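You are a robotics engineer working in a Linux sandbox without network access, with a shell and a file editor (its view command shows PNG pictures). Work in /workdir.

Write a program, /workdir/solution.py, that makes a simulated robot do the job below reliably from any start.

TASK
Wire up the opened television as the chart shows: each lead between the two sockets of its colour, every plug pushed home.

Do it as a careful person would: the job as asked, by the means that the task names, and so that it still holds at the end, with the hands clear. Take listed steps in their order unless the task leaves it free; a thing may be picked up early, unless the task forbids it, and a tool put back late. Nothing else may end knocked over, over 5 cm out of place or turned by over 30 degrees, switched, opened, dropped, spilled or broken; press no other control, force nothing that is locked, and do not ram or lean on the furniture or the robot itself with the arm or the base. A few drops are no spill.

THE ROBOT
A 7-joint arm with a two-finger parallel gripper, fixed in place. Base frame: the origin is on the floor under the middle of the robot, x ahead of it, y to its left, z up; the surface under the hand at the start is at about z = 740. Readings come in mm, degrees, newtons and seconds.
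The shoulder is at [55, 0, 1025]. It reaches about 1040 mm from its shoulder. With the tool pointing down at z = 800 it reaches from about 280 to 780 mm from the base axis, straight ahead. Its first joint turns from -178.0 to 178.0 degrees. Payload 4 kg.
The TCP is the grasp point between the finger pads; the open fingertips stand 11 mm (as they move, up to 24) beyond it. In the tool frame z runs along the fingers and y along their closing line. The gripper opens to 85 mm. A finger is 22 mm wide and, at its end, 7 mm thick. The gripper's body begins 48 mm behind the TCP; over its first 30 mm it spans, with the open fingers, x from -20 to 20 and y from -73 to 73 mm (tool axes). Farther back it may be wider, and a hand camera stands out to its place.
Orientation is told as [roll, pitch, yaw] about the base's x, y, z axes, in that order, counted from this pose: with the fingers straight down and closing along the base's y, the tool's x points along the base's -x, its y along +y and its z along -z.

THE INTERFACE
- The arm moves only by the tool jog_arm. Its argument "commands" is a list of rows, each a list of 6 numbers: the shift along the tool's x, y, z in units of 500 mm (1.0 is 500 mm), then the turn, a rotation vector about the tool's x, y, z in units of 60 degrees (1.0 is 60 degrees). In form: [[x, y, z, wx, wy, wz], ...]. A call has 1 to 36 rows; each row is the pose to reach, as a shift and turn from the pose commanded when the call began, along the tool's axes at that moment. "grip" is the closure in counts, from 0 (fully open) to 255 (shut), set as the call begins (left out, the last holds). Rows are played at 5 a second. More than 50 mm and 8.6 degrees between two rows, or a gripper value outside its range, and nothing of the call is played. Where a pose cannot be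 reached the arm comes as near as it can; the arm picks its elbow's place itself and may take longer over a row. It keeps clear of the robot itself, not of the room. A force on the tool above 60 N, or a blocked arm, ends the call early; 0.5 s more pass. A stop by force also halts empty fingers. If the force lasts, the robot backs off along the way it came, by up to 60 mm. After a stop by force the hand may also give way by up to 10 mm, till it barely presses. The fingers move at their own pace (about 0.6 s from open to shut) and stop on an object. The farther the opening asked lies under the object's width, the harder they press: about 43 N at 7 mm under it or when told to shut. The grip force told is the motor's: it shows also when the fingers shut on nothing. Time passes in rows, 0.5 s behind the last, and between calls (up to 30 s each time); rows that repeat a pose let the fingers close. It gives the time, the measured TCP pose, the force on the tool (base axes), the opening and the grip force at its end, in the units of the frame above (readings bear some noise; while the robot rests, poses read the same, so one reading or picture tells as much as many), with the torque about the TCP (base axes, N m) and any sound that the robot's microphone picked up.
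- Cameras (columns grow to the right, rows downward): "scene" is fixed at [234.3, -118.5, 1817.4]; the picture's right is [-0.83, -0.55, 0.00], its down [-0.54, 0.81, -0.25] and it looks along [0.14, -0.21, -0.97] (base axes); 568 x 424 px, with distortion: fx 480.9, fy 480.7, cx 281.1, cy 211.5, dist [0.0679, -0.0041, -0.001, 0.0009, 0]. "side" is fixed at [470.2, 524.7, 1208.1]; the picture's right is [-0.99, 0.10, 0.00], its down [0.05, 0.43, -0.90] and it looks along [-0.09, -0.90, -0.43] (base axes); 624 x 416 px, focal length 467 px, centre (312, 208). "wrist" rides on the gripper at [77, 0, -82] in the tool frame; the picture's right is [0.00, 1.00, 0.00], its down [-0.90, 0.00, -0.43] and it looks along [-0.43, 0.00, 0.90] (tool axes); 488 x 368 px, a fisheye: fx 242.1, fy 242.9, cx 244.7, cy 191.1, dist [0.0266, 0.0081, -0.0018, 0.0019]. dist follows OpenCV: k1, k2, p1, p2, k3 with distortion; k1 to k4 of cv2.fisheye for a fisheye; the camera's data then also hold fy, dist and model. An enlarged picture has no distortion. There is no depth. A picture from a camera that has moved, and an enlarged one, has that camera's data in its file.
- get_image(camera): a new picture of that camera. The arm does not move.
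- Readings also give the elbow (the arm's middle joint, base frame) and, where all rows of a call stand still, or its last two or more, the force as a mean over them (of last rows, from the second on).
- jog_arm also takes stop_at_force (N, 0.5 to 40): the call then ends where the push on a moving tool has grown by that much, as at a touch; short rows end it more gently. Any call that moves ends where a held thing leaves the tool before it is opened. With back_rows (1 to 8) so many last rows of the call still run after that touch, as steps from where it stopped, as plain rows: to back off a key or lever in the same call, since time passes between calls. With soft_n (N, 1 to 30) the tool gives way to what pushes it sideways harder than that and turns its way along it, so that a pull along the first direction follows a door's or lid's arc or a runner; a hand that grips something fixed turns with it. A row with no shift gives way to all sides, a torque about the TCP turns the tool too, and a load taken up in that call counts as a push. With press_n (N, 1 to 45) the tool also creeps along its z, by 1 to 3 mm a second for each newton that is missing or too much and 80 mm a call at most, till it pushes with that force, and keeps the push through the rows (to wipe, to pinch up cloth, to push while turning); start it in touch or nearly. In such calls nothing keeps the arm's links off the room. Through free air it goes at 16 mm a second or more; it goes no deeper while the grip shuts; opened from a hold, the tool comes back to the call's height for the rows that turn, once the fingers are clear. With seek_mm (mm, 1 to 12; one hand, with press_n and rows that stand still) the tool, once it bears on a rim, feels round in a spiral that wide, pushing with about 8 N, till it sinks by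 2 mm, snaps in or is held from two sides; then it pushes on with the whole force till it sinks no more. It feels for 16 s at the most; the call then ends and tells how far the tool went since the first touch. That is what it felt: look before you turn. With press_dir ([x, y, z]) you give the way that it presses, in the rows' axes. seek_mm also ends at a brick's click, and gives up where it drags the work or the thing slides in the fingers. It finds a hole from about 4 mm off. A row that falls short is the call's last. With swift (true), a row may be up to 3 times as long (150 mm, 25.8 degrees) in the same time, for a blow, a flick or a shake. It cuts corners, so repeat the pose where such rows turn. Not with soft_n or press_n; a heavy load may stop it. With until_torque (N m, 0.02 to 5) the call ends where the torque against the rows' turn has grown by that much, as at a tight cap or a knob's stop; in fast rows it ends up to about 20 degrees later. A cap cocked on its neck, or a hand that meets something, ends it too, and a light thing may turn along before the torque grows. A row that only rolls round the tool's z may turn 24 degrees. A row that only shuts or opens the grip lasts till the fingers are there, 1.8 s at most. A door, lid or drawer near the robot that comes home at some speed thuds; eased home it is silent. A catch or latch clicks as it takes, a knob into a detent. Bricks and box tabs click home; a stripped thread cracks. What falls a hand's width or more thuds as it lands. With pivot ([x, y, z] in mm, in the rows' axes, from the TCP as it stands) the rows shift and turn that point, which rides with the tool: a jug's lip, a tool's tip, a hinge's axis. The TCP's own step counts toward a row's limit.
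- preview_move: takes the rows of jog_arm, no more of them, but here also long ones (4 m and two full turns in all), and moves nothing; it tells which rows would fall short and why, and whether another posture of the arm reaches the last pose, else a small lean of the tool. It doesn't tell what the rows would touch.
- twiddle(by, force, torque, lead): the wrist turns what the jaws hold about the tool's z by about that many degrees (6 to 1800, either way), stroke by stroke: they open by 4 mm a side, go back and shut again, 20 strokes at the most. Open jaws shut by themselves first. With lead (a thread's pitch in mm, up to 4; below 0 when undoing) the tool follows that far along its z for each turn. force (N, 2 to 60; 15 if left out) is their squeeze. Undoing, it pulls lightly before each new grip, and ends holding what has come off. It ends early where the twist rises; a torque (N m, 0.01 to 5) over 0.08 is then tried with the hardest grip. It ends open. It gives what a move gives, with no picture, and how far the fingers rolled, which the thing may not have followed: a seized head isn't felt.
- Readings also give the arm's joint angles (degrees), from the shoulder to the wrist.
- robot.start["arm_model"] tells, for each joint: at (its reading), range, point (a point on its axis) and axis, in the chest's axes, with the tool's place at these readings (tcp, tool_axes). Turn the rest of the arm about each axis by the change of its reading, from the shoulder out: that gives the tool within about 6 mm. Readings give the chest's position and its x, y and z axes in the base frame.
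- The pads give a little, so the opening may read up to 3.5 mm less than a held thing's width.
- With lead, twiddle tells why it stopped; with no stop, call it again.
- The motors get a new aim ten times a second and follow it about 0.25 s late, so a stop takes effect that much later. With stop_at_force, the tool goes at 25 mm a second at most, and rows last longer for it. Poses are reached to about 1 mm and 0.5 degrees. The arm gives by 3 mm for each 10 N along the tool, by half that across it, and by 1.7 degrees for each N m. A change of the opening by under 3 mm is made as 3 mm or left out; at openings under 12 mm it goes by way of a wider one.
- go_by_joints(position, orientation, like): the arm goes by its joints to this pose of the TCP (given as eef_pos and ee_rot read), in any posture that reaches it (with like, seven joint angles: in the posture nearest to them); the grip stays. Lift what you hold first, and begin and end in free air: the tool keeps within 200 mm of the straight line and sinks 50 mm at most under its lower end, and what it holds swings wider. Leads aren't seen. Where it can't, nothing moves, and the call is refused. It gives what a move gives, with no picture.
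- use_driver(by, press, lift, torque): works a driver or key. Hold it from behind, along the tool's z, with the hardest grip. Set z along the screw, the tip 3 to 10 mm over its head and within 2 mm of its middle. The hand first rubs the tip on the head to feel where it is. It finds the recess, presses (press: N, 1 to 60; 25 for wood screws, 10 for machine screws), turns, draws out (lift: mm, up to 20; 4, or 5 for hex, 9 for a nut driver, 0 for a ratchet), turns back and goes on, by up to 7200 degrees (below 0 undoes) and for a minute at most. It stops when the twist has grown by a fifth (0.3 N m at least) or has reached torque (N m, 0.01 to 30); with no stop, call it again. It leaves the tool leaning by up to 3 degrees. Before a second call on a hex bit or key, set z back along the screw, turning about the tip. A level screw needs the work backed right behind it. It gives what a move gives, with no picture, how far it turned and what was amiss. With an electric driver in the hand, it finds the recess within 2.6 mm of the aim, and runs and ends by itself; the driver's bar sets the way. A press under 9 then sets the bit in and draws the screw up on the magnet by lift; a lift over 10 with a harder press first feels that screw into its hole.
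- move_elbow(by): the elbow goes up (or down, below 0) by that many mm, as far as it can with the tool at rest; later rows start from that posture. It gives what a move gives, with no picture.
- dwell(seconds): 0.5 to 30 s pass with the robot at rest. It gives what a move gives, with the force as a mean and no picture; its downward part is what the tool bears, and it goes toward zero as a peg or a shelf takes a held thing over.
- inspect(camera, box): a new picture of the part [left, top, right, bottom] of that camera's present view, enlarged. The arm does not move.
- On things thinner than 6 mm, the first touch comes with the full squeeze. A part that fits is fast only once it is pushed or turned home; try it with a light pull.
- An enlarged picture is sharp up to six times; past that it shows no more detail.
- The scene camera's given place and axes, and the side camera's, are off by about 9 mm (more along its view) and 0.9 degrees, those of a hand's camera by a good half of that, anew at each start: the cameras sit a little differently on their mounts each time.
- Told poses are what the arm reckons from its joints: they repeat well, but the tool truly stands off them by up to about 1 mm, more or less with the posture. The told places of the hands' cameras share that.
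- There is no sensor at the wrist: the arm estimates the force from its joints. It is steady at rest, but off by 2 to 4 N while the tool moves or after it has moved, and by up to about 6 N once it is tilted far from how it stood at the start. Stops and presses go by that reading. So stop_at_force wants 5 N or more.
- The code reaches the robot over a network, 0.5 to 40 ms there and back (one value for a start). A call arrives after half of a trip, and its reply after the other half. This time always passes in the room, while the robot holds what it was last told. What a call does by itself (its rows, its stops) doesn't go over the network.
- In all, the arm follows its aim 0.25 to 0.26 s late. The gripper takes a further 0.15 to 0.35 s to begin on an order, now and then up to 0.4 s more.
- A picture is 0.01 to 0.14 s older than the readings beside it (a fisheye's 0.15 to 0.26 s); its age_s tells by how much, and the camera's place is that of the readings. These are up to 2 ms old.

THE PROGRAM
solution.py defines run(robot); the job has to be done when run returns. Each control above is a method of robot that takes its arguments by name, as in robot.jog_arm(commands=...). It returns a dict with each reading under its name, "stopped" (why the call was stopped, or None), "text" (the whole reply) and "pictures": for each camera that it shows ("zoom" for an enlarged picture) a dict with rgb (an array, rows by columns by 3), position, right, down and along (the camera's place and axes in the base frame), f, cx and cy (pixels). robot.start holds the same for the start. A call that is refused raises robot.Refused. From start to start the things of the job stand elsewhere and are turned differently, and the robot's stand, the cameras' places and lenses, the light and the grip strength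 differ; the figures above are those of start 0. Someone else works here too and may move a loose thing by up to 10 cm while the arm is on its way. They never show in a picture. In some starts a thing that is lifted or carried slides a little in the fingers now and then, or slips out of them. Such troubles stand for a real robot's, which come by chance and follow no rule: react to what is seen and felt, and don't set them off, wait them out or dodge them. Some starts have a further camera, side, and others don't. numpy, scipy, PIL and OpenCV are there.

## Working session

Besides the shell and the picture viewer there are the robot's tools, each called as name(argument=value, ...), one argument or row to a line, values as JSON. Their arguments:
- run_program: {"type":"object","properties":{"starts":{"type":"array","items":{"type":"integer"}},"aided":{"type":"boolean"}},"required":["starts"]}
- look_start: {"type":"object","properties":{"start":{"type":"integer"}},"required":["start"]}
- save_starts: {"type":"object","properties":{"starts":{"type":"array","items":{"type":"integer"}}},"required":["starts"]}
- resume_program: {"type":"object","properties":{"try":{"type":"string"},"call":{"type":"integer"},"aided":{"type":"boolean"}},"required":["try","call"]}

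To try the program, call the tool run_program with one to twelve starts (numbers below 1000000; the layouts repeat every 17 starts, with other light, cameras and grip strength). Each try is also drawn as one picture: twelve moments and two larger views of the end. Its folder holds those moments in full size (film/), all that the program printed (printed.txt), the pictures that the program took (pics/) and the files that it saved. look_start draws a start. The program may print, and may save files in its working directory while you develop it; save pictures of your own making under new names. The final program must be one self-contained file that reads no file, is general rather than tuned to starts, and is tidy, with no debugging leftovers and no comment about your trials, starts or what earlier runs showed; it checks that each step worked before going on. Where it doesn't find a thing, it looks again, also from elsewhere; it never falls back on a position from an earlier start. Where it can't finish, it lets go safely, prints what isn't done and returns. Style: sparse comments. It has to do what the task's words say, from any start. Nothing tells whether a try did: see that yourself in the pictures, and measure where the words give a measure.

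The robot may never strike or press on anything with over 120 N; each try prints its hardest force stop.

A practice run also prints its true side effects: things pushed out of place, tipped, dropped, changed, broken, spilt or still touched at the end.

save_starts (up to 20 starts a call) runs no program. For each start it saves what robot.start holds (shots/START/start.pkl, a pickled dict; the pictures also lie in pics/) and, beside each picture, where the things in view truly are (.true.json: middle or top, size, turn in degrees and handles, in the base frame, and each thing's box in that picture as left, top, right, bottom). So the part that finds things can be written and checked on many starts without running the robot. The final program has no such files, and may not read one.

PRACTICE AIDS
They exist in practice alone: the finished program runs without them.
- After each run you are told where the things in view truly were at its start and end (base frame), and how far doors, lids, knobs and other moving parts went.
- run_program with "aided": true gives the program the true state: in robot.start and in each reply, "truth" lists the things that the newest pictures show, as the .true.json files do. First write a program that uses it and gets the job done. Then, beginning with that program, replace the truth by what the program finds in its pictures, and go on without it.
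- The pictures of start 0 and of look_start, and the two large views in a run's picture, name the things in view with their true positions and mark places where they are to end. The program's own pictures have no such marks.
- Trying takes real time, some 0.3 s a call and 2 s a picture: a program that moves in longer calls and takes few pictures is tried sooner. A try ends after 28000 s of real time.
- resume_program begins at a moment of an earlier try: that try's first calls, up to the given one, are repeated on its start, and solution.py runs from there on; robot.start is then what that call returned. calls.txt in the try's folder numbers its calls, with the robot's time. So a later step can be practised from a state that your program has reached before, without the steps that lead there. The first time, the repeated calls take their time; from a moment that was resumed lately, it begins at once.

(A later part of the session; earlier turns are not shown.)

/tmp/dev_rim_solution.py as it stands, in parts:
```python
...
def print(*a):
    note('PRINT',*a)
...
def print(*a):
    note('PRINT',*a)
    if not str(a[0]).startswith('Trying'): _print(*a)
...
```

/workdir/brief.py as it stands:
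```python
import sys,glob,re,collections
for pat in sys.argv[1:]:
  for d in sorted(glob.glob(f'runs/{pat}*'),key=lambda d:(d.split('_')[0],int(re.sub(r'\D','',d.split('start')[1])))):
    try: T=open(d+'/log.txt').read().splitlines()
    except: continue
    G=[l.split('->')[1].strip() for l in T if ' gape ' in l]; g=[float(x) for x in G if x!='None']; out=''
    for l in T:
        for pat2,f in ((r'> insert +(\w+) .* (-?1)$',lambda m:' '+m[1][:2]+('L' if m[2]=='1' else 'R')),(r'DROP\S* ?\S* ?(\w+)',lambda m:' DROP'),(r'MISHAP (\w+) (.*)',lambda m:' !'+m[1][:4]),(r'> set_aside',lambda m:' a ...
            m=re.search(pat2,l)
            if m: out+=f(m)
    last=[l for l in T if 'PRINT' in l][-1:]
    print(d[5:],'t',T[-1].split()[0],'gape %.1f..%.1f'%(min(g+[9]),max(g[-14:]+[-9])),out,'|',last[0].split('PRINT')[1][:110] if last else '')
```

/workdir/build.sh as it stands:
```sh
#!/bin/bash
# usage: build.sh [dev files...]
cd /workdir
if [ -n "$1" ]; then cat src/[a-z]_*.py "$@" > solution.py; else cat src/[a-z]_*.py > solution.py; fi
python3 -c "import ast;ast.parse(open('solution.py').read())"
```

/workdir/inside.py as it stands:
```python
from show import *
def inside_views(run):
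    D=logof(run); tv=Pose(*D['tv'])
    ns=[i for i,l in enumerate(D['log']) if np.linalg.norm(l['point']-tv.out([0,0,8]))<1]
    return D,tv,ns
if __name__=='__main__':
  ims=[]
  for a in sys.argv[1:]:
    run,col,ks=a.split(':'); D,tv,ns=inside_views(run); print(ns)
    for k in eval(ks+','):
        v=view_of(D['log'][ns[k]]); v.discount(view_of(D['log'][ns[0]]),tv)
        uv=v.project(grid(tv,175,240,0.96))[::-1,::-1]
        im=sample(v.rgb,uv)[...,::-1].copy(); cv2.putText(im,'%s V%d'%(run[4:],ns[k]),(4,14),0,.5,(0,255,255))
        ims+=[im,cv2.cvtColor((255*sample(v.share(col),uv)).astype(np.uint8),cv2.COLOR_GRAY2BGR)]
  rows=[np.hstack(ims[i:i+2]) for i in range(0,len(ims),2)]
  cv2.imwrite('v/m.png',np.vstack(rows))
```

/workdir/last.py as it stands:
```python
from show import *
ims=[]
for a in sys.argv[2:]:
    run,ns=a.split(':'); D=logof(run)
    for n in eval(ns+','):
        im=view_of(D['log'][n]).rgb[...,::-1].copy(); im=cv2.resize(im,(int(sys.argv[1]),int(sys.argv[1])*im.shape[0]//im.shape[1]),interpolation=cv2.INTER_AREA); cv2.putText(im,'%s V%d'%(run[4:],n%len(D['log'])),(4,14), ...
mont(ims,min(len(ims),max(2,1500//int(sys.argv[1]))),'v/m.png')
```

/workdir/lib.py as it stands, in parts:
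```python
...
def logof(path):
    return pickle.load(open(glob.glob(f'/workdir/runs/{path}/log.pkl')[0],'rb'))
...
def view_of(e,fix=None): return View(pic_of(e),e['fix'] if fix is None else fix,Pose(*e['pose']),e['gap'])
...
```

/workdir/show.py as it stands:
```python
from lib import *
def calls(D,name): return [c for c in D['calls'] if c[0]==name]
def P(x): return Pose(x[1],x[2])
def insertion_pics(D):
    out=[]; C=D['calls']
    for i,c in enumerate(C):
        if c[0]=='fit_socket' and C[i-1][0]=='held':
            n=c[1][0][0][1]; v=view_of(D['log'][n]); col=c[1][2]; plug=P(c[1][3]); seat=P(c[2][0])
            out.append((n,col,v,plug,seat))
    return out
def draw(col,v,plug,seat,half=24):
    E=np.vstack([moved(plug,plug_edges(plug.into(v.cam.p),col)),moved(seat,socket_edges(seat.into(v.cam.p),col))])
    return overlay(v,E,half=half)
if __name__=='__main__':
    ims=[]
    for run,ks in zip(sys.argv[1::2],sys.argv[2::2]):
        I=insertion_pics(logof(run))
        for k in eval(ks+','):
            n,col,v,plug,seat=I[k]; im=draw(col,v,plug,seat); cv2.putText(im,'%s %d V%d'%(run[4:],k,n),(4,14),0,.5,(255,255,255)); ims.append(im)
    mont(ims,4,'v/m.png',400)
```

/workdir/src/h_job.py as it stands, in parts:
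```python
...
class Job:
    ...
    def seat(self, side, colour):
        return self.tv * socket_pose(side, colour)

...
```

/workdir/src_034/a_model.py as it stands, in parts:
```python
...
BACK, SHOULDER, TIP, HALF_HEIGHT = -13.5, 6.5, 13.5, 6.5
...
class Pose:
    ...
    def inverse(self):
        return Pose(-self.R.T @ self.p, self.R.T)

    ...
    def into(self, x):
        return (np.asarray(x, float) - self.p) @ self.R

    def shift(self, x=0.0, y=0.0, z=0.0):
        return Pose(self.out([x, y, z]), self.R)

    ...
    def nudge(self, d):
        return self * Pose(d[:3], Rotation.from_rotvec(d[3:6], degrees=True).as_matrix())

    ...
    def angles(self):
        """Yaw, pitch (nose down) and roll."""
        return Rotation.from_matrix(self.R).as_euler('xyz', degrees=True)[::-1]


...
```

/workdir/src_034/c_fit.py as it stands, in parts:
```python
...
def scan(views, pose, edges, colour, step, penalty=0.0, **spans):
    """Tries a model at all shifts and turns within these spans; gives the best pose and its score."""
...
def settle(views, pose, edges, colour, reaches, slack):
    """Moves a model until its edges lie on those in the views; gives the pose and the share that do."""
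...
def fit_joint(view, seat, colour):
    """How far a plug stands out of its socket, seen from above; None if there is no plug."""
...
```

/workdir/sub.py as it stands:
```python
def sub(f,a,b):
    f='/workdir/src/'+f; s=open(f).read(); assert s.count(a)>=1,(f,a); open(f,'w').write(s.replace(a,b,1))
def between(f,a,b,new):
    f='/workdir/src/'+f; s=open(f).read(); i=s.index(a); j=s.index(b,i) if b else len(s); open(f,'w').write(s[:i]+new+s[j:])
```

run_program(
  starts=[22,27,31],
)

```text
start 22: the program ran to its end; ended at 1478 s after 926 calls; force stops 0; side effects: none; picture: runs/035_start22/film.png
truly, at the start (base frame, mm): red lead middle [437.0, -133.0, 743.0]; red plug middle [346.0, -70.0, 746.0], turned 55.0 degrees; red plug middle [527.0, -197.0, 746.0], turned -125.0 degrees; green lead middle [554.0, -142.0, 743.0]; green plug middle [479.0, -61.0, 746.0], turned 44.0 degrees; green plug middle [630.0, -222.0, 746.0], turned -134.0 degrees; orange lead middle [501.0, -111.0, 745.0]; orange plug middle [401.0, -63.0, 746.0], turned 60.0 degrees; orange plug middle [605.0, -144.0, 747.0], turned -100.0 degrees; purple lead middle [651.0, -60.0, 743.0]; purple plug middle [581.0, 26.0, 746.0], turned 39.0 degrees; purple plug middle [720.0, -146.0, 746.0], turned -141.0 degrees; yellow lead middle [59.0, -584.0, 743.0]; yellow plug middle [30.0, -477.0, 746.0], turned 15.0 degrees; yellow plug middle [88.0, -691.0, 746.0], turned -165.0 degrees; blue lead middle [105.0, -642.0, 745.0]
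truly, at the end (base frame, mm): red lead middle [437.0, -133.0, 743.0]; red plug middle [346.0, -70.0, 746.0], turned 55.0 degrees; red plug middle [527.0, -197.0, 746.0], turned -125.0 degrees; green lead middle [213.0, -283.0, 785.0]; green plug middle [292.0, -237.0, 784.0], turned -46.0 degrees; green plug middle [140.0, -335.0, 784.0], turned -45.0 degrees; orange lead middle [335.0, -418.0, 791.0]; orange plug middle [301.0, -497.0, 784.0], turned 135.0 degrees; orange plug middle [399.0, -345.0, 785.0], turned -46.0 degrees; purple lead middle [651.0, -60.0, 743.0]; purple plug middle [581.0, 26.0, 746.0], turned 39.0 degrees; purple plug middle [720.0, -146.0, 746.0], turned -141.0 degrees; yellow lead middle [59.0, -584.0, 743.0]; yellow plug middle [30.0, -477.0, 746.0], turned 15.0 degrees; yellow plug middle [88.0, -691.0, 746.0], turned -165.0 degrees; blue lead middle [335.0, -401.0, 788.0]

start 27: the program ran to its end; ended at 1080 s after 724 calls; force stops 0; side effects: none; picture: runs/035_start27/film.png
truly, at the start (base frame, mm): red lead middle [651.0, -177.0, 743.0]; red plug middle [564.0, -110.0, 746.0], turned 52.0 degrees; red plug middle [738.0, -246.0, 746.0], turned -128.0 degrees; green lead middle [616.0, -94.0, 743.0]; green plug middle [547.0, -8.0, 746.0], turned 39.0 degrees; green plug middle [685.0, -180.0, 746.0], turned -141.0 degrees; orange lead middle [662.0, -60.0, 743.0]; orange plug middle [597.0, 30.0, 746.0], turned 35.0 degrees; orange plug middle [725.0, -150.0, 746.0], turned -145.0 degrees; purple lead middle [736.0, 6.0, 743.0]; purple plug middle [703.0, 112.0, 746.0], turned 17.0 degrees; purple plug middle [768.0, -100.0, 746.0], turned -163.0 degrees; yellow lead middle [186.0, -532.0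, 743.0]; yellow plug middle [97.0, -465.0, 746.0], turned 53.0 degrees; yellow plug middle [273.0, -599.0, 746.0], turned -127.0 degrees; blue lead middle [260.0, -552.0, 743.0]
truly, at the end (base frame, mm): red lead middle [651.0, -177.0, 743.0]; red plug middle [564.0, -110.0, 746.0], turned 52.0 degrees; red plug middle [738.0, -246.0, 746.0], turned -128.0 degrees; green lead middle [324.0, -258.0, 780.0]; green plug middle [398.0, -202.0, 784.0], turned -43.0 degrees; green plug middle [246.0, -300.0, 785.0], turned 135.0 degrees; orange lead middle [451.0, -382.0, 797.0]; orange plug middle [407.0, -461.0, 785.0], turned 135.0 degrees; orange plug middle [505.0, -309.0, 784.0], turned -45.0 degrees; purple lead middle [736.0, 6.0, 743.0]; purple plug middle [703.0, 112.0, 746.0], turned 17.0 degrees; purple plug middle [768.0, -100.0, 746.0], turned -163.0 degrees; yellow lead middle [186.0, -532.0, 743.0]; yellow plug middle [97.0, -465.0, 746.0], turned 53.0 degrees; yellow plug middle [273.0, -599.0, 746.0], turned -127.0 degrees; blue lead middle [445.0, -381.0, 794.0]

start 31: the program ran to its end; ended at 705 s after 486 calls; force stops 0; side effects: none; picture: runs/035_start31/film.png
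truly, at the start (base frame, mm): red lead middle [448.0, 283.0, 746.0]; red plug middle [340.0, 304.0, 747.0], turned 77.0 degrees; red plug middle [558.0, 269.0, 747.0], turned -94.0 degrees; green lead middle [391.0, 299.0, 743.0]; green plug middle [290.0, 256.0, 746.0], turned 112.0 degrees; green plug middle [493.0, 343.0, 746.0], turned -66.0 degrees; orange lead middle [485.0, 302.0, 743.0]; orange plug middle [382.0, 261.0, 746.0], turned 107.0 degrees; orange plug middle [582.0, 355.0, 746.0], turned -58.0 degrees; purple lead middle [561.0, 471.0, 743.0]; purple plug middle [451.0, 456.0, 746.0], turned 98.0 degrees; purple plug middle [670.0, 485.0, 746.0], turned -82.0 degrees; yellow lead middle [492.0, -293.0, 743.0]; yellow plug middle [393.0, -243.0, 746.0], turned 63.0 degrees; yellow plug middle [590.0, -344.0, 746.0], turned -117.0 degrees; blue lead middle [393.0, -368.0, 743.0]
truly, at the end (base frame, mm): red lead middle [503.0, 248.0, 748.0]; red plug middle [393.0, 244.0, 750.0], turned 1.0 degrees; red plug middle [614.0, 249.0, 751.0], turned 2.0 degrees; green lead middle [355.0, -1.0, 778.0]; green plug middle [374.0, 88.0, 785.0], turned 1.0 degrees; green plug middle [336.0, -88.0, 785.0], turned -180.0 degrees; orange lead middle [532.0, -10.0, 791.0]; orange plug middle [564.0, -88.0, 784.0], turned -180.0 degrees; orange plug middle [526.0, 88.0, 784.0], turned 0.0 degrees; purple lead middle [561.0, 471.0, 743.0]; purple plug middle [451.0, 456.0, 746.0], turned 98.0 degrees; purple plug middle [670.0, 485.0, 746.0], turned -82.0 degrees; yellow lead middle [492.0, -293.0, 743.0]; yellow plug middle [393.0, -243.0, 746.0], turned 63.0 degrees; yellow plug middle [590.0, -344.0, 746.0], turned -117.0 degrees; blue lead middle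 [521.0, 3.0, 787.0]
```

```bash
cd /workdir && ./build.sh && python3 brief.py 034 035
```

```text
034_start22 t 1029 gape -0.4..1.3  orR DROP !meas P114 !meas P108 !meas P99 !meas !meas !meas P82 !meas !take P68 !meas orL grL DROP !meas P52 grR blL DROP !meas P93 !meas P94 !meas P100 !meas !take stop P78 !meas blR whL DROP !meas P88 !meas P89 whR |  Not done, no plug is home in these sockets: left red, left yellow, left purple, right red, right yellow, righ
034_start23 t 767 gape -0.5..0.5  orR DROP !meas P87 orL grL DROP !meas P48 grR blL DROP !meas !pinc !pinc stop !pinc P125 !meas P77 blR whL DROP !meas P81 whR !secu !meas orR |  Not done, no plug is home in these sockets: left red, left yellow, left purple, right red, right yellow, righ
034_start27 t 1987 gape -0.5..0.9  orR DROP !meas P112 !meas P107 !meas P104 !meas !meas !meas stop !pinc P65 !meas !pinc !loca !meas !loca !meas !loca grL DROP !meas P45 grR whL DROP !meas P85 !meas P70 !take stop !pinc stop !pinc stop !pinc P105 !meas P92 !meas stop !pinc stop !pinc !loca blL DROP !meas P81 blR !meas !loca !meas !loca !meas !loca !meas !loca !meas !loca !meas !loca !meas !loca !meas !loca !meas !loca !meas !loca !meas !loca !meas !loca !meas !loca !meas !loca !meas !loca !meas !meas !meas !loca !meas !meas !loca !loca !meas !loca !meas !meas !meas !loca !loca !meas !loca !meas !meas !meas !loca !loca !meas !loca !meas !loca !meas !loca !meas !loca |  Not done, no plug is home in these sockets: left red, left orange, left yellow, left purple, right red, right
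034_start31 t 849 gape -0.6..1.9  orR DROP !meas P119 !meas P104 !meas P100 !meas P88 !meas orL grL DROP !meas !pinc P86 grR whL DROP !meas P66 whR blL DROP !meas P96 !meas P92 !meas !take stop P80 blR |  Not done, no plug is home in these sockets: left red, left yellow, left purple, right red, right yellow, righ
035_start22 t 1477 gape -0.4..0.7  orR DROP !meas P112 !meas orL grL DROP !meas P53 grR blL DROP !meas P88 !meas blR whL DROP !meas P91 !meas P69 !meas P114 !meas !loca !meas !loca !meas !loca !meas !loca !meas !pinc !pinc !loca !meas !loca !meas !loca !meas !loca !meas !pinc !loca !meas !loca !meas !loca !meas !loca !meas !loca !meas !loca !meas !pinc !loca !meas !loca !meas !pinc !loca !meas !pinc !pinc !secu !meas grR |  Not done, no plug is home in these sockets: left red, left yellow, left purple, right red, right yellow, righ
035_start27 t 1078 gape -0.6..1.4  orR DROP !meas P92 !meas orL grL DROP !meas P48 grR whL DROP !meas P85 !meas P77 !take stop P68 !take stop !pinc !take stop !pinc P70 whR blL DROP !meas P76 STOP(stopped in row 1: the ) !take P69 !brin blR !secu !meas P65 !take P51 !take P55 grR !secu !meas !secu !fini !meas !secu !fini !meas |  Not done, no plug is home in these sockets: left red, left yellow, left purple, right red, right yellow, righ
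035_start31 t 704 gape -0.0..0.8  orR DROP !meas P118 !meas orL grL DROP !meas P49 grR whL DROP !meas P72 !take P68 whR blL DROP !meas P90 !meas blR !secu !meas grR |  Not done, no plug is home in these sockets: left red, left yellow, left purple, right red, right yellow, righ
```

```bash
cd /workdir; grep -E 'STOPPED stopped in row 1' runs/035_start27/log.txt | cut -c1-260; grep -A200 'MISHAP secure' runs/035_start27/log.txt | tail -42 | grep -vE 'put_down|fit_joint|> survey|> locate' | cut -c1-170; grep -A60 'DROP rim white' runs/035_start22/log.txt | grep -E 'pinch ->|survey ->|> bring' | cut -c1-200; python3 -c "
from inside import *
for r in ('035_start22','035_start27'):
  D,tv,ns=inside_views(r); print(ns)"
```

```text
  475 #314 STOPPED stopped in row 11: the force on the tool changed by as much as was asked; the commanded pose now lies on the row's line, as far along as the tool got P(272.90 -270.80 797.80|-113.4 0.0 0.2) gap 18.9 F [-2.8 -0.5  1.5]
  515 #337 STOPPED stopped in row 11: the force on the tool changed by as much as was asked; the commanded pose now lies on the row's line, as far along as the tool got P(297.80 -244.20 796.20|-130.6 0.0 0.1) gap 18.9 F [-2.5  1.1  0.3]
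  561 #363 STOPPED stopped in row 11: the force on the tool changed by as much as was asked; the commanded pose now lies on the row's line, as far along as the tool got P(280.30 -271.00 798.20|-129.2 -0.3 0.3) gap 19.2 F [-2.2 -0.7 -0.1]
  737 #482 STOPPED stopped in row 1: the held thing left the tool; the commanded pose is now the measured one P(367.90 -476.00 815.10|-145.2 17.0 -1.3) gap 0.0 F [-3.3 -0.8 -1.2]
 1033 #688    survey -> [L(orange cov1.0 cl1.85 [[409.0, -458.0], [506.0, -309.0]]), L(orange cov1.0 cl0.80 [[433.0, -503.0], [506.0, -309.0]]), L(orange cov1.0 cl0.87 [[
 1033 #688    locate -> L(orange cov1.0 cl1.85 [[409.0, -458.0], [506.0, -309.0]]) 
 1033 #688 > measure  orange P(409.46 -458.22 784.91|-131.0 0.0 0.0) 20
 1040 #694    measure -> P(408.38 -459.02 785.97|-128.7 2.5 2.8) 
 1040 #694 > secure  -1 orange
 1042 #696    gape  -1 orange -> 1.44 
 1042 #696 > take  orange P(408.36 -460.03 784.31|-135.0 -0.0 -0.0) G(0.0 P(413.66 -454.72 803.31|-135.0 -0.0 -0.0) o28)
 1047 #699    take -> P(7.05 -0.00 -18.79|0.0 -0.0 0.0) F[-0.8  1.6 -0.4] gap 16.1 P(413.40 -455.10 803.10|-135.1 0.0 -0.1) j3 5
 1050 #700    press 33 5 P(20.55 0.00 -18.79|0.0 -0.0 0.0) -> 32.34 F[19.3 27.4 -0.3] gap 16.1 P(411.80 -457.10 803.10|-134.3 1.0 -0.4) j3 4
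 1051 #701    press 2 4 -> 31.99 F[ 0.6  5.9 -1.3] gap 16.1 P(412.10 -456.90 802.70|-135.0 -0.6 -0.1) j3 5
 1056 #705    gape  -1 orange -> -0.44 
 1056 #705 > review 
 1056 #705 > secure  -1 green
 1059 #707    gape  -1 green -> 0.35 
 1059 #707 > secure  -1 white
 1061 #709    gape  -1 white -> 0.37 
 1061 #709 > secure  -1 blue
 1062 #711    gape  -1 blue -> -0.41 
 1062 #711 > secure  -1 orange
 1064 #713    gape  -1 orange -> -0.45 
 1064 #713 > secure  1 white
 1070 #716    gape  1 white -> 0.56 
 1070 #716 > secure  1 green
 1071 #718    gape  1 green -> 0.59 
 1071 #718 > secure  1 orange
 1074 #720    gape  1 orange -> -0.44 
 1074 #720 > secure  1 blue
 1075 #722    gape  1 blue -> 0.47 
 1078 #723 PRINT Not done, no plug is home in these sockets: left red, left yellow, left purple, right red, right yellow, right purple
 1078 #723 PRINT Not done, no plug is home in these sockets: left red, left yellow, left purple, right red, right yellow, right purple
  556 #369    survey -> [L(white cov0.0 cl1.05 [[72.0, -308.0], [265.0, -210.0]]), L(white cov0.0 cl0.55 [[98.0, -310.0], [265.0, -210.0]]), L(white cov0.0 cl0.52 [[112.0, -296.0], [265.0, -210.0]])] 
  556 #369    plan_pinch -> G(-1.3 P(155.86 -278.74 795.85|-165.8 0.0 0.0) o19) 
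  565 #373    pinch -> P(91.11 0.00 -22.00|0.0 0.0 0.0) F[0.7 0.8 1. ] gap 2.3 P(156.00 -278.90 795.70|-165.9 0.0 0.0) j3 16
  565 #373 > bring  white P(91.11 0.00 -22.00|0.0 0.0 0.0) -1 61.64 P(172.92 -379.03 838.28|-117.3 0.0 -0.0) P(165.21 -393.97 801.64|-117.3 0.0 -0.0)
  593 #390    survey -> [L(white cov0.0 cl1.01 [[81.0, -303.0], [265.0, -210.0]]), L(white cov0.0 cl0.54 [[98.0, -310.0], [265.0, -210.0]]), L(white cov0.0 cl0.55 [[112.0, -296.0], [265.0, -210.0]])] 
  593 #390    plan_pinch -> G(-3.0 P(140.39 -295.90 798.52|-159.2 0.0 0.0) o19) 
  601 #394    pinch -> P(69.02 0.00 -22.00|0.0 0.0 0.0) F[ 0.6 -0.8  1.2] gap 2.3 P(140.70 -296.30 797.60|-159.2 0.0 0.3) j3 17
  601 #394 > bring  white P(69.02 0.00 -22.00|0.0 0.0 0.0) -1 71.46 P(128.98 -346.36 848.11|-134.9 0.0 -0.0) P(113.64 -361.76 801.65|-134.9 0.0 -0.0)
  628 #411    survey -> [L(white cov0.0 cl0.52 [[98.0, -310.0], [265.0, -210.0]])] 
  632 #414    survey -> [L(white cov0.0 cl0.56 [[568.0, -322.0]])] 
  639 #417    survey -> [] 
  639 #417    plan_pinch -> G(2.6 P(182.93 -278.97 795.85|-147.0 0.0 0.0) o19) 
  648 #421    pinch -> P(114.87 0.00 -22.00|0.0 0.0 0.0) F[0.3 0.1 4.9] gap 2.9 P(183.90 -280.30 796.80|-146.9 0.1 0.3) j3 -3
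  648 #421 > bring  white P(114.87 0.00 -22.00|0.0 0.0 0.0) -1 49.97 P(220.70 -397.43 826.61|-101.0 0.0 -0.0) P(218.61 -408.21 801.64|-101.0 0.0 -0.0)
[9, 10, 27, 32, 40, 57, 65, 83, 88, 96, 113, 118, 123, 130, 137, 144, 151, 158, 160, 162, 169, 176, 183, 190, 194, 201, 208, 215, 222, 229, 236, 238, 245, 252, 256, 263, 267, 273]
[9, 10, 27, 32, 40, 57, 65, 83, 88, 93, 98, 100, 105, 107, 115, 132, 137, 150, 155, 160, 176, 185, 194]
```

```bash
cd /workdir && python3 last.py 480 035_start22:113,118,123,130,-1 035_start27:-1; grep -E 'gape|MISHAP' runs/035_start27/log.txt | awk '$1>900 && $1<1045' | cut -c1-110
```

```text
  934 #614    gape  -1 green -> 0.32 
  936 #616    gape  -1 green -> 0.35 
  937 #618    gape  -1 white -> 0.42 
  939 #620    gape  -1 blue -> -0.40 
  940 #622    gape  -1 orange -> None 
  940 #622 MISHAP secure the orange plug is not home gap 19.5
  947 #630 MISHAP measure the orange plug is not where it was seen gap 26.7
  955 #633    gape  1 orange -> 0.14 
  970 #644    gape  -1 orange -> None 
  970 #644 MISHAP secure the orange plug is not home gap 27.6
  976 #648 MISHAP finish the orange lead was lost or caught on the way gap 16.4
  984 #656 MISHAP measure the orange plug is not where it was seen gap 27.9
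  991 #659    gape  1 orange -> 0.21 
 1005 #670    gape  -1 orange -> None 
 1005 #670 MISHAP secure the orange plug is not home gap 27.6
 1011 #674 MISHAP finish the orange lead was lost or caught on the way gap 16.1
 1020 #682 MISHAP measure the orange plug is not where it was seen gap 27.9
 1027 #685    gape  1 orange -> 0.31 
 1042 #696    gape  -1 orange -> 1.44 
```

View /workdir/v/m.png

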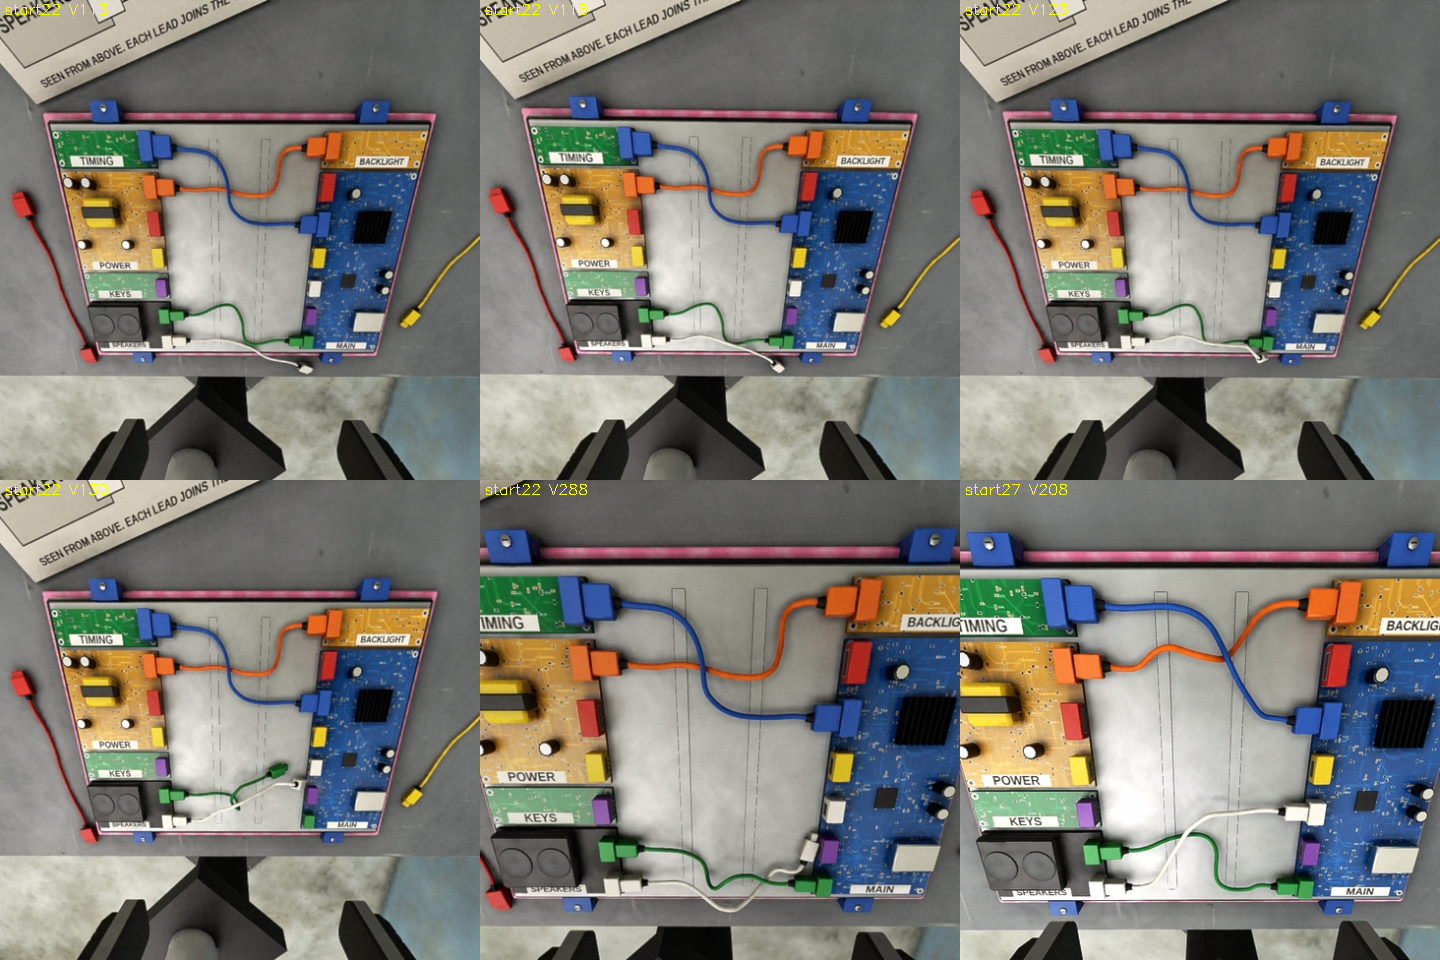

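```bash
cd /workdir && awk '$1>=955 && $1<=985' runs/035_start27/log.txt | cut -c1-190; grep -n "def fit_joint" -A32 src/c_fit.py; python3 - <<'E'
from show import *
D=logof('035_start27')
for c in D['calls']:
    if c[0]=='fit_joint' and c[2] is None or c[0]=='fit_joint' and c[2]>1.2: print(c[1][0],c[1][2],c[2])
E
```

```text
  955 #633    fit_joint -> 0.14 
  955 #633    gape  1 orange -> 0.14 
  955 #633 > locate  -1 orange
  955 #633 > survey  [[0, 0], [200, 235], 8] [orange]
  960 #636    survey -> [L(orange cov1.0 cl1.83 [[409.0, -458.0], [506.0, -309.0]]), L(orange cov0.9 cl0.82 [[433.0, -503.0], [506.0, -309.0]]), L(orange cov1.0 cl0.87 [[447.0, -489.0], [506
  960 #636    locate -> L(orange cov1.0 cl1.83 [[409.0, -458.0], [506.0, -309.0]]) 
  960 #636 > measure  orange P(409.46 -458.22 784.91|-131.0 0.0 0.0) 20
  967 #642    measure -> P(408.13 -459.05 786.42|-127.2 4.3 3.0) 
  967 #642 > secure  -1 orange
  970 #644    gape  -1 orange -> None 
  970 #644 MISHAP secure the orange plug is not home gap 27.6
  970 #644 > take  orange P(408.13 -459.05 786.42|-127.2 4.3 3.0) G(1.6 P(412.21 -452.02 806.05|-127.2 4.3 3.0) o28)
  974 #647    take -> P(9.90 0.00 -18.76|-0.0 0.2 0.2) F[-0.2  1.5 -0.8] gap 16.4 P(412.30 -451.50 805.80|-127.4 4.1 2.8) j3 2
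  976 #648 MISHAP finish the orange lead was lost or caught on the way gap 16.4
  976 #648 PRINT Trying again: the orange lead was lost or caught on the way
  976 #648 > put_down 
  979 #650 > finish  orange
  979 #650 > measure  orange P(349.36 -465.32 793.91|-135.0 -0.0 -0.0) 20
  984 #656 MISHAP measure the orange plug is not where it was seen gap 27.9
  984 #656 > secure  1 orange
238:def fit_joint(view, seat, colour):
239-    """How far a plug stands out of its socket, seen from above; None if there is no plug."""
240-    half = WIDTH[colour] / 2 + SOCKET_WALL
241-
242-    def socket(_, at):
243-        E = box_edges(at.into(view.cam.p), *socket_box(half), BEVEL, (10, 14, 1))
244-        return E[(E[:, 2] > 2) & ((E[:, 0] > SHOULDER + BEVEL) | (np.abs(E[:, 1]) > half - SOCKET_WALL))]
245-
246-    def plug(_, at):
247-        E = plug_edges(at.into(view.cam.p), colour, True)
248-        return E[E[:, 0] < SHOULDER - 2]
249-
250-    seat, _ = scan([view], seat, socket, colour, 0.3, 0.03, x=(-3, 3), y=(-3, 3))
251-    seat, _ = settle([view], seat, socket, colour, (0.8, 0.6), (1, 1, 0.1, 0.1, 0.1, 0.3))
252-    found, _ = scan([view], seat, plug, colour, 0.3, x=(-9, 1.5), y=(-0.6, 0.6))
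253-    found, agreement = settle([view], found, plug, colour, (0.8, 0.6), (1, 0.5, 0.1, 0.3, 0.3, 1))
254-    filled = sample(view.share(colour), view.project(grid(found.shift(-4), 7, 4, 1, HALF_HEIGHT))).mean()
255-    return -seat.into(found.p)[0] if agreement > 0.4 and filled > 0.5 else None
256-
257-
258-def same_range(view, expected, found):
259-    """One picture tells little about distance, so that stays as expected."""
260-    sight = unit(found.p - view.cam.p)
261-    return Pose(found.p - sight * (sight @ (found.p - expected.p)), found.R)
262-
263-
('V', 145) green None
('V', 171) orange None
('V', 180) orange None
('V', 189) orange None
('V', 198) orange 1.4406416701028388
```

```bash
cd /workdir && ls runs/035_start27 | head; sed -n 644,650p runs/035_start27/calls.txt | cut -c1-400; python3 last.py 480 035_start27:171,177,179,180,198,199
```

```text
calls.txt
film
film.png
log.pkl
log.txt
pics
printed.txt
solution.py
644 971.2 s jog_arm
645 973.1 s jog_arm
646 974.2 s jog_arm
647 975.5 s jog_arm
648 977.4 s jog_arm
649 979.3 s jog_arm
650 981.0 s jog_arm
```

View /workdir/v/m.png

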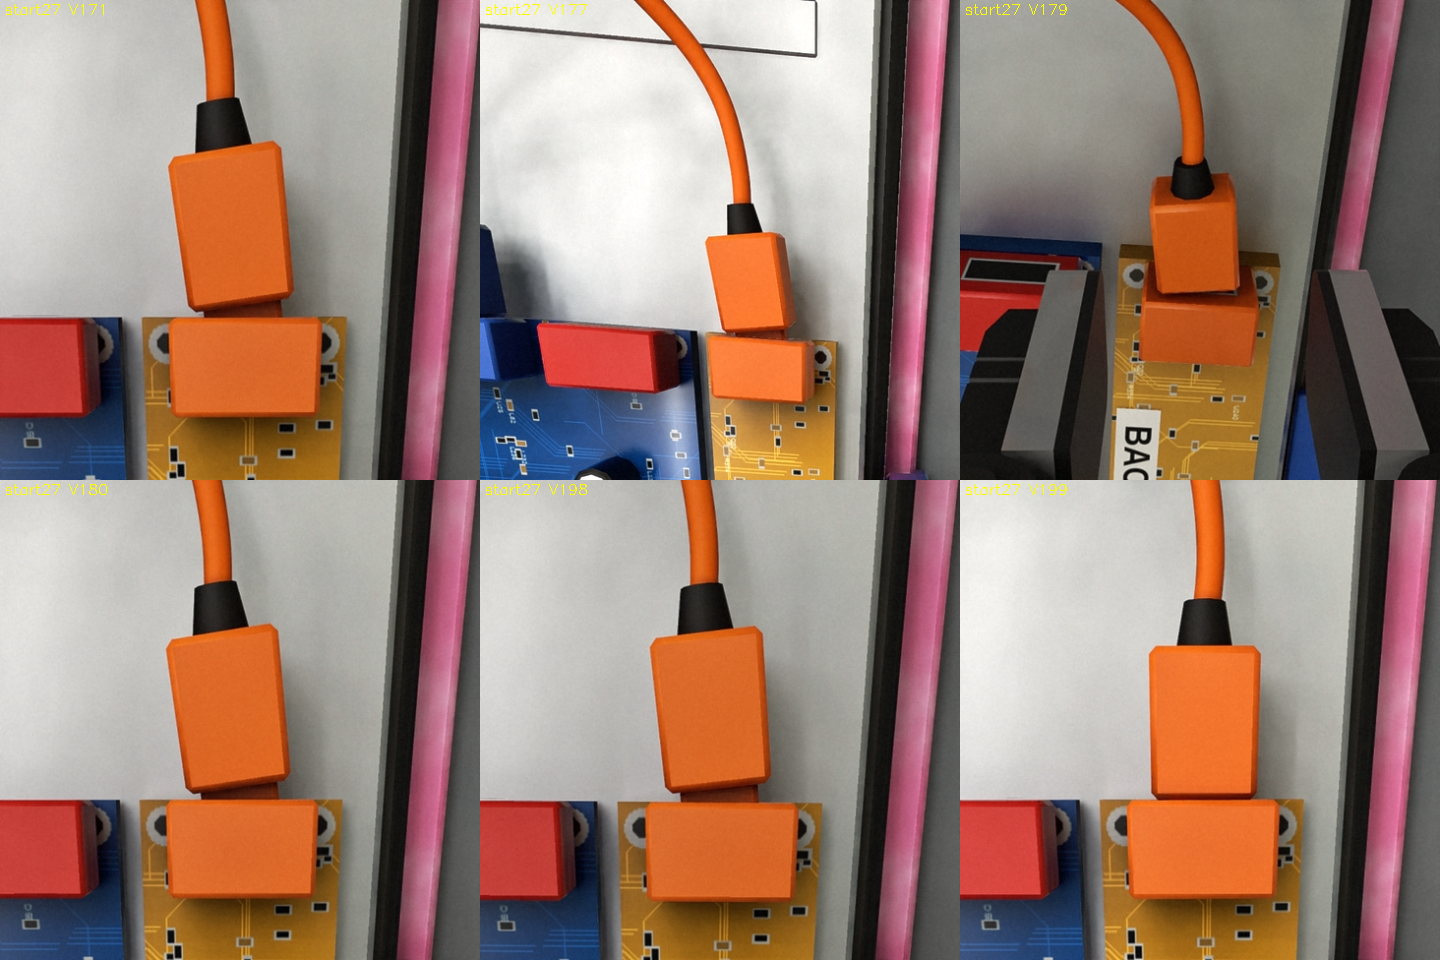

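```bash
cd /workdir && sed -n 60,237p src/c_fit.py
```

```text
    behind = E[:, :3] - 30 * unit(eye - E[:, :3])
    E[blocked(eye, behind, *nose), 9] = CREASE
    parts = [E[~blocked(eye, E[:, :3], *nose)], relief_edges(eye)]
    if not seated:
        E = box_edges(eye, *nose, NOSE_BEVEL, (5, 9, 4))
        E = E[E[:, 0] > SHOULDER + 0.5]
        parts.append(E[~blocked(eye, E[:, :3] - 30 * unit(eye - E[:, :3]), *(body + [[0.3], [-0.3]]))])
    return np.vstack([parts[0]] + [E[~blocked(eye, E[:, :3], *(body + [[0.3], [-0.3]]))] for E in parts[1:]])


def mouth_edges(colour):
    """The dark opening of a socket, in the frame of its plug."""
    half, rows = WIDTH[colour] / 2 - MOUTH[0], []
    for s in (-1, 1):
        rows += [[SHOULDER, y, s * MOUTH[1], 0, 1, 0, 0, 0, s, DARK] for y in np.linspace(-half, half, 10)[1:-1]]
        rows += [[SHOULDER, s * half, z, 0, 0, 1, 0, s, 0, DARK] for z in np.linspace(-MOUTH[1], MOUTH[1], 9)[1:-1]]
    return np.array(rows, float)


def moved(pose, E):
    return np.c_[pose.out(E[:, :3]), E[:, 3:6] @ pose.R.T, E[:, 6:9] @ pose.R.T, E[:, 9]]


def edge_normals(view, E):
    uv = view.project(E[:, :3])
    normal = unit(view.project(E[:, :3] + 0.1 * E[:, 3:6]) - uv)[:, ::-1] * [1, -1]
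    return normal * np.where(((view.project(E[:, :3] + 0.1 * E[:, 6:9]) - uv) * normal).sum(1) < 0, -1, 1)[:, None]


def edge_strength(view, uv, normal, kind, colour, width=1.0):
    """How much the picture looks like an edge of that kind; `uv` holds a row of places for each edge point."""
    tones, normal, kind = view.tones(), normal[:, None], kind[:, None]
    along = 1.2 * normal[..., ::-1] * [1, -1]
    slope = sum(s * sample(tones, uv + s * width * normal + t * along, cv2.BORDER_REPLICATE)
                for s in (-1, 1) for t in (-1, 1)) / 4
    darkness = ramp(sample(tones, uv - (width + 1) * normal).max(-1), 4.9, 4.2)
    strength = np.where(kind == DARK, np.maximum(slope.max(-1), 0) * 1.7 * darkness, np.linalg.norm(slope, axis=-1))
    if colour:
        within, beyond = (sample(view.share(colour), uv + s * (width + 1.5) * normal) for s in (-1, 1))
        strength *= np.where(kind == OUTLINE, (0.15 + 0.85 * within) * (1 - 0.4 * beyond),
                             np.where(kind == CREASE, 0.15 + 0.85 * np.minimum(within, beyond), 1))
    return strength


def edge_offsets(view, E, colour, reach):
    """Searches across each edge point; gives the normals, the offsets (px) and the edges' strengths."""
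    uv, normal = view.project(E[:, :3]), edge_normals(view, E)
    reach = max(2, int(round(reach * view.scale(E[0, :3]))))
    steps = np.arange(-reach - 1, reach + 2)
    strength = edge_strength(view, uv[:, None] + steps[None, :, None] * normal[:, None], normal, E[:, 9], colour)
    peak = (strength[:, 1:-1] >= strength[:, 2:]) & (strength[:, 1:-1] >= strength[:, :-2])
    k = (peak * np.sqrt(strength[:, 1:-1]) * np.exp(-0.6 * (steps[1:-1] / reach) ** 2)).argmax(1) + 1
    a, b, c = (strength[np.arange(len(k)), k + d] for d in (-1, 0, 1))
    offset = steps[k] + np.clip((a - c) / (2 * (a - 2 * b + c) - 1e-9), -0.5, 0.5)
    return normal, offset, b * peak.any(1) * view.inside(uv, 3)


def scan(views, pose, edges, colour, step, penalty=0.0, **spans):
    """Tries a model at all shifts and turns within these spans; gives the best pose and its score."""
    axes = [spans.get(name, (0, 0)) for name in ('x', 'y', 'z', 'roll', 'pitch', 'yaw')]
    moves = np.array(list(itertools.product(*[np.arange(a[0], a[1] + 1e-6, (*a, step)[2]) for a in axes])))
    turns, total, count = Rotation.from_rotvec(moves[:, 3:], degrees=True).as_matrix(), np.zeros(len(moves)), 0
    for view in views:
        E = edges(view, pose)
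        E = E[view.inside(view.project(pose.out(E[:, :3])), 3)]
        if len(E):
            uv = view.project(pose.out(np.einsum('kij,nj->nki', turns, E[:, :3]) + moves[:, :3]))
            width = max(1.0, 0.6 * step * view.scale(pose.out(E[0, :3])))
            strength = edge_strength(view, uv, edge_normals(view, moved(pose, E)), E[:, 9], colour, width)
            total, count = total + np.tanh(strength / 0.12).sum(0), count + len(E)
    scores = total / max(count, 15) - penalty * np.linalg.norm(moves * [1, 1, 1, 0.25, 0.25, 0.25], axis=1)
    return pose.nudge(moves[scores.argmax()]), scores.max()


def settle(views, pose, edges, colour, reaches, slack):
    """Moves a model until its edges lie on those in the views; gives the pose and the share that do."""
    prior, hold, agreement = pose, np.diag(1 / np.square(slack)), 0.0
    for reach in reaches:
        J, misses, weights, kinds = [], [], [], []
        for view in views:
            E = edges(view, pose)
            E = E[view.inside(view.project(pose.out(E[:, :3])), 3)]
            if not len(E):
                continue
            normal, offset, strength = edge_offsets(view, moved(pose, E), colour, reach)
            X = pose.out(E[:, :3])
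            uv, scale = view.project(X), view.scale(X[0])
            pull = np.stack([((view.project(X + 0.01 * axis) - uv) * normal).sum(1) for axis in pose.R.T], 1)
            pull /= 0.01 * scale
            J.append(np.c_[pull, np.radians(np.cross(E[:, :3], pull))])
            misses.append(offset / scale)
            weights.append(ramp(strength, 0.008, 0.06))
            kinds.append(np.where(E[:, 9] == CREASE, 0.4, 1.0))
        if not J:
            return pose, 0.0
        J, misses, weights, kinds = np.vstack(J), *map(np.concatenate, (misses, weights, kinds))
        drift = prior.inverse() * pose
        drift = np.r_[drift.p @ drift.R, drift.swing()]
        step = np.zeros(6)
        for width in (0.8, 0.5, 0.3, 0.3):
            w = 4 * kinds * weights / (1 + ((misses - J @ step) / max(width * reach, 0.2)) ** 2) ** 2
            step = np.linalg.solve(J.T * w @ J + hold, J.T * w @ misses - hold @ drift)
        pose = pose.nudge(step)
        agreement = (kinds * weights * np.exp(-((misses - J @ step) / 0.45) ** 2)).sum() / max(kinds.sum(), 20)
    return pose, agreement


def fit_mouths(views, tv):
    E = np.vstack([moved(socket_pose(*s), mouth_edges(s[1])) for s in SOCKETS])

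    def edges(view, pose):
        sight = unit(pose.into(view.cam.p) - E[:, :3])
        seen = E[sight[:, 1] * np.sign(E[:, 1]) < -0.3]
        return seen[~view.hidden(pose.out(seen[:, :3]))]

    found, _ = scan(views, tv, edges, None, 1.0, x=(-8, 8), y=(-8, 8), z=(-1, 2), yaw=(-1.6, 1.6, 0.4))
    found, agreement = settle(views, found, edges, None, (1.2, 1, 0.8, 0.6), (3, 3, 1, 0.02, 0.02, 1))
    return found.lift((tv.p[2] - found.p[2]) / 2), agreement


def fit_plug(views, pose, colour, reaches=(3, 2.5, 1.8, 1.2, 0.8, 0.6), slack=(8, 8, 8, 25, 25, 25), seated=False):
    def edges(view, at):
        E = plug_edges(at.into(view.cam.p), colour, seated)
        return E[~view.hidden(at.out(E[:, :3]))]

    return settle(views, pose, edges, colour, reaches, slack)


def socket_box(half):
    return (SHOULDER, -half, -MOUTH_Z), (SHOULDER + SOCKET_DEPTH, half, SOCKET_TOP - MOUTH_Z)


def socket_edges(eye, colour):
    """A socket's long upper edges and its mouth, in the frame of its plug."""
    E = box_edges(eye, *socket_box(WIDTH[colour] / 2 - 1), BEVEL, (1, 8, 1))
    E = E[(E[:, 2] > 0) & (E[:, 4] > 0.5)]
    return np.vstack([E] + [mouth_edges(colour)] * int(unit(eye - [SHOULDER, 0, 0])[0] < -0.3))


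def fit_socket(view, seat, colour, plug):
    """Measures a socket behind the plug that stands before it."""
    boxes = [np.array([s.min(0) - 0.5, s.max(0) + 0.5]) for s in plug_solids(colour)[:2]]

    def edges(_, at):
        E = socket_edges(at.into(view.cam.p), colour)
        X = at.out(E[:, :3])
        return E[~np.any([view.hidden(X)] + [blocked(plug.into(view.cam.p), plug.into(X), *box) for box in boxes], 0)]

    found, _ = scan([view], seat, edges, None, 0.25, 0.03, y=(-4, 4), z=(-3, 3))
    found, agreement = settle([view], found, edges, None, (0.6, 0.4, 0.4), (0.02, 1, 1, 0.02, 0.02, 0.02))
    return same_range(view, seat, found), agreement


def fit_held(view, hold, colour, seated=False):
    """Measures a plug between the fingers, where it can slide and turn on the pads and sit a little askew."""
    def edges(_, at):
        E = plug_edges(at.into(view.cam.p), colour, seated)
        return E[np.abs(E[:, 1]) < WIDTH[colour] / 2 - BEVEL - 0.2]

    def merit(fit):
        """The cone has to be black, and the nose must not be: that would be the socket's mouth."""
        cone, body, nose = (sample(view.tones(), view.project(grid(fit[0].shift(x), 1, 2, 1, z))).max(-1).mean()
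                            for x, z in ((BACK - 3, CORD), (0, HALF_HEIGHT), (TIP - 2, NOSE_HALF_HEIGHT)))
        doubt = ramp(body - nose, 0.6, 1.0) + ramp(body - cone, 0.4, 0.1)
        return fit[1] - 0.008 * apart(fit[0], expected) - 0.4 * doubt

    askew, expected, fits = 0.3 + 4 * max(view.gap - WIDTH[colour] - 0.2, 0), view.hand * hold, []
    for pitch in (0, -15, 15, -30, 30, -45, 45):
        plug = expected * Pose(np.zeros(3), turn(0, pitch))
        plug, _ = scan([view], plug, edges, colour, 0.3, 0.025, x=(-9, 9), pitch=(-12, 12, 1.5))
        plug, agreement = settle([view], plug, edges, colour, (0.9, 0.7, 0.6), (0.4, 0.5, 0.4, askew, 2, askew))
        fits.append((same_range(view, expected, plug), agreement))
        if seated or merit(fits[0]) > 0.68:
            break
    plug, agreement = max(fits, key=merit)
    return view.hand.inverse() * plug, agreement
```

```bash
cd /workdir && python3 - <<'E'
from sub import *
sub('c_fit.py',"""    found, _ = scan([view], seat, plug, colour, 0.3, x=(-9, 1.5), y=(-0.6, 0.6))
    found, agreement = settle([view], found, plug, colour, (0.8, 0.6), (1, 0.5, 0.1, 0.3, 0.3, 1))
""","""    fits = []
    for yaw in (0, -6, 6):
        found = seat.shift(TIP - 3).nudge([0, 0, 0, 0, 0, yaw]).shift(3 - TIP)
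        found, _ = scan([view], found, plug, colour, 0.3, x=(-9, 1.5), y=(-0.6, 0.6))
        fits.append(settle([view], found, plug, colour, (0.8, 0.6), (1, 0.5, 0.1, 0.3, 0.3, 1)))
    found, agreement = max(fits[0], *fits[1:], key=lambda fit: fit[1] + 0.15 * (fit is fits[0]))
    skew = max(abs((seat.inverse() * found).angles()[0]) - 2.5, 0)
""")
sub('c_fit.py',"max(fits[0], *fits[1:], key","max(fits, key")
sub('c_fit.py',"    return -seat.into(found.p)[0] if agreement","    return 0.15 * skew - seat.into(found.p)[0] if agreement")
E
cat > t27.py <<'E'
from show import *
n=0;t0=time.time()
for r in sorted(glob.glob('runs/02[57]*')+glob.glob('runs/03[2-9]*')):
    try: D=logof(r[5:])
    except Exception: continue
    for c in D['calls']:
        if c[0]=='fit_joint':
            new=fit_joint(view_of(D['log'][c[1][0][1]]),P(c[1][1]),c[1][2]); old=c[2]; n+=1
            if (new is None)!=(old is None) or (new is not None and abs(new-old)>0.25): print(r[5:],c[1][0][1],c[1][2],old and round(old,2),new and round(new,2))
print(n,time.time()-t0)
E
python3 t27.py
```

```text
025_start6 250 orange None 5.05
025_start6 258 orange None 4.85
034_start22 61 orange 0.28 -0.39
035_start22 255 white 0.63 1.37
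035_start22 262 white 0.52 1.29
035_start22 266 white 0.62 1.33
035_start27 171 orange None 2.14
035_start27 180 orange None 2.1
035_start27 189 orange None 2.13
035_start27 198 orange 1.44 2.23
856 35.990400552749634
```

```bash
cd /workdir && python3 last.py 375 025_start6:250,258 034_start22:61 035_start22:255
```

```text
(no output)
```

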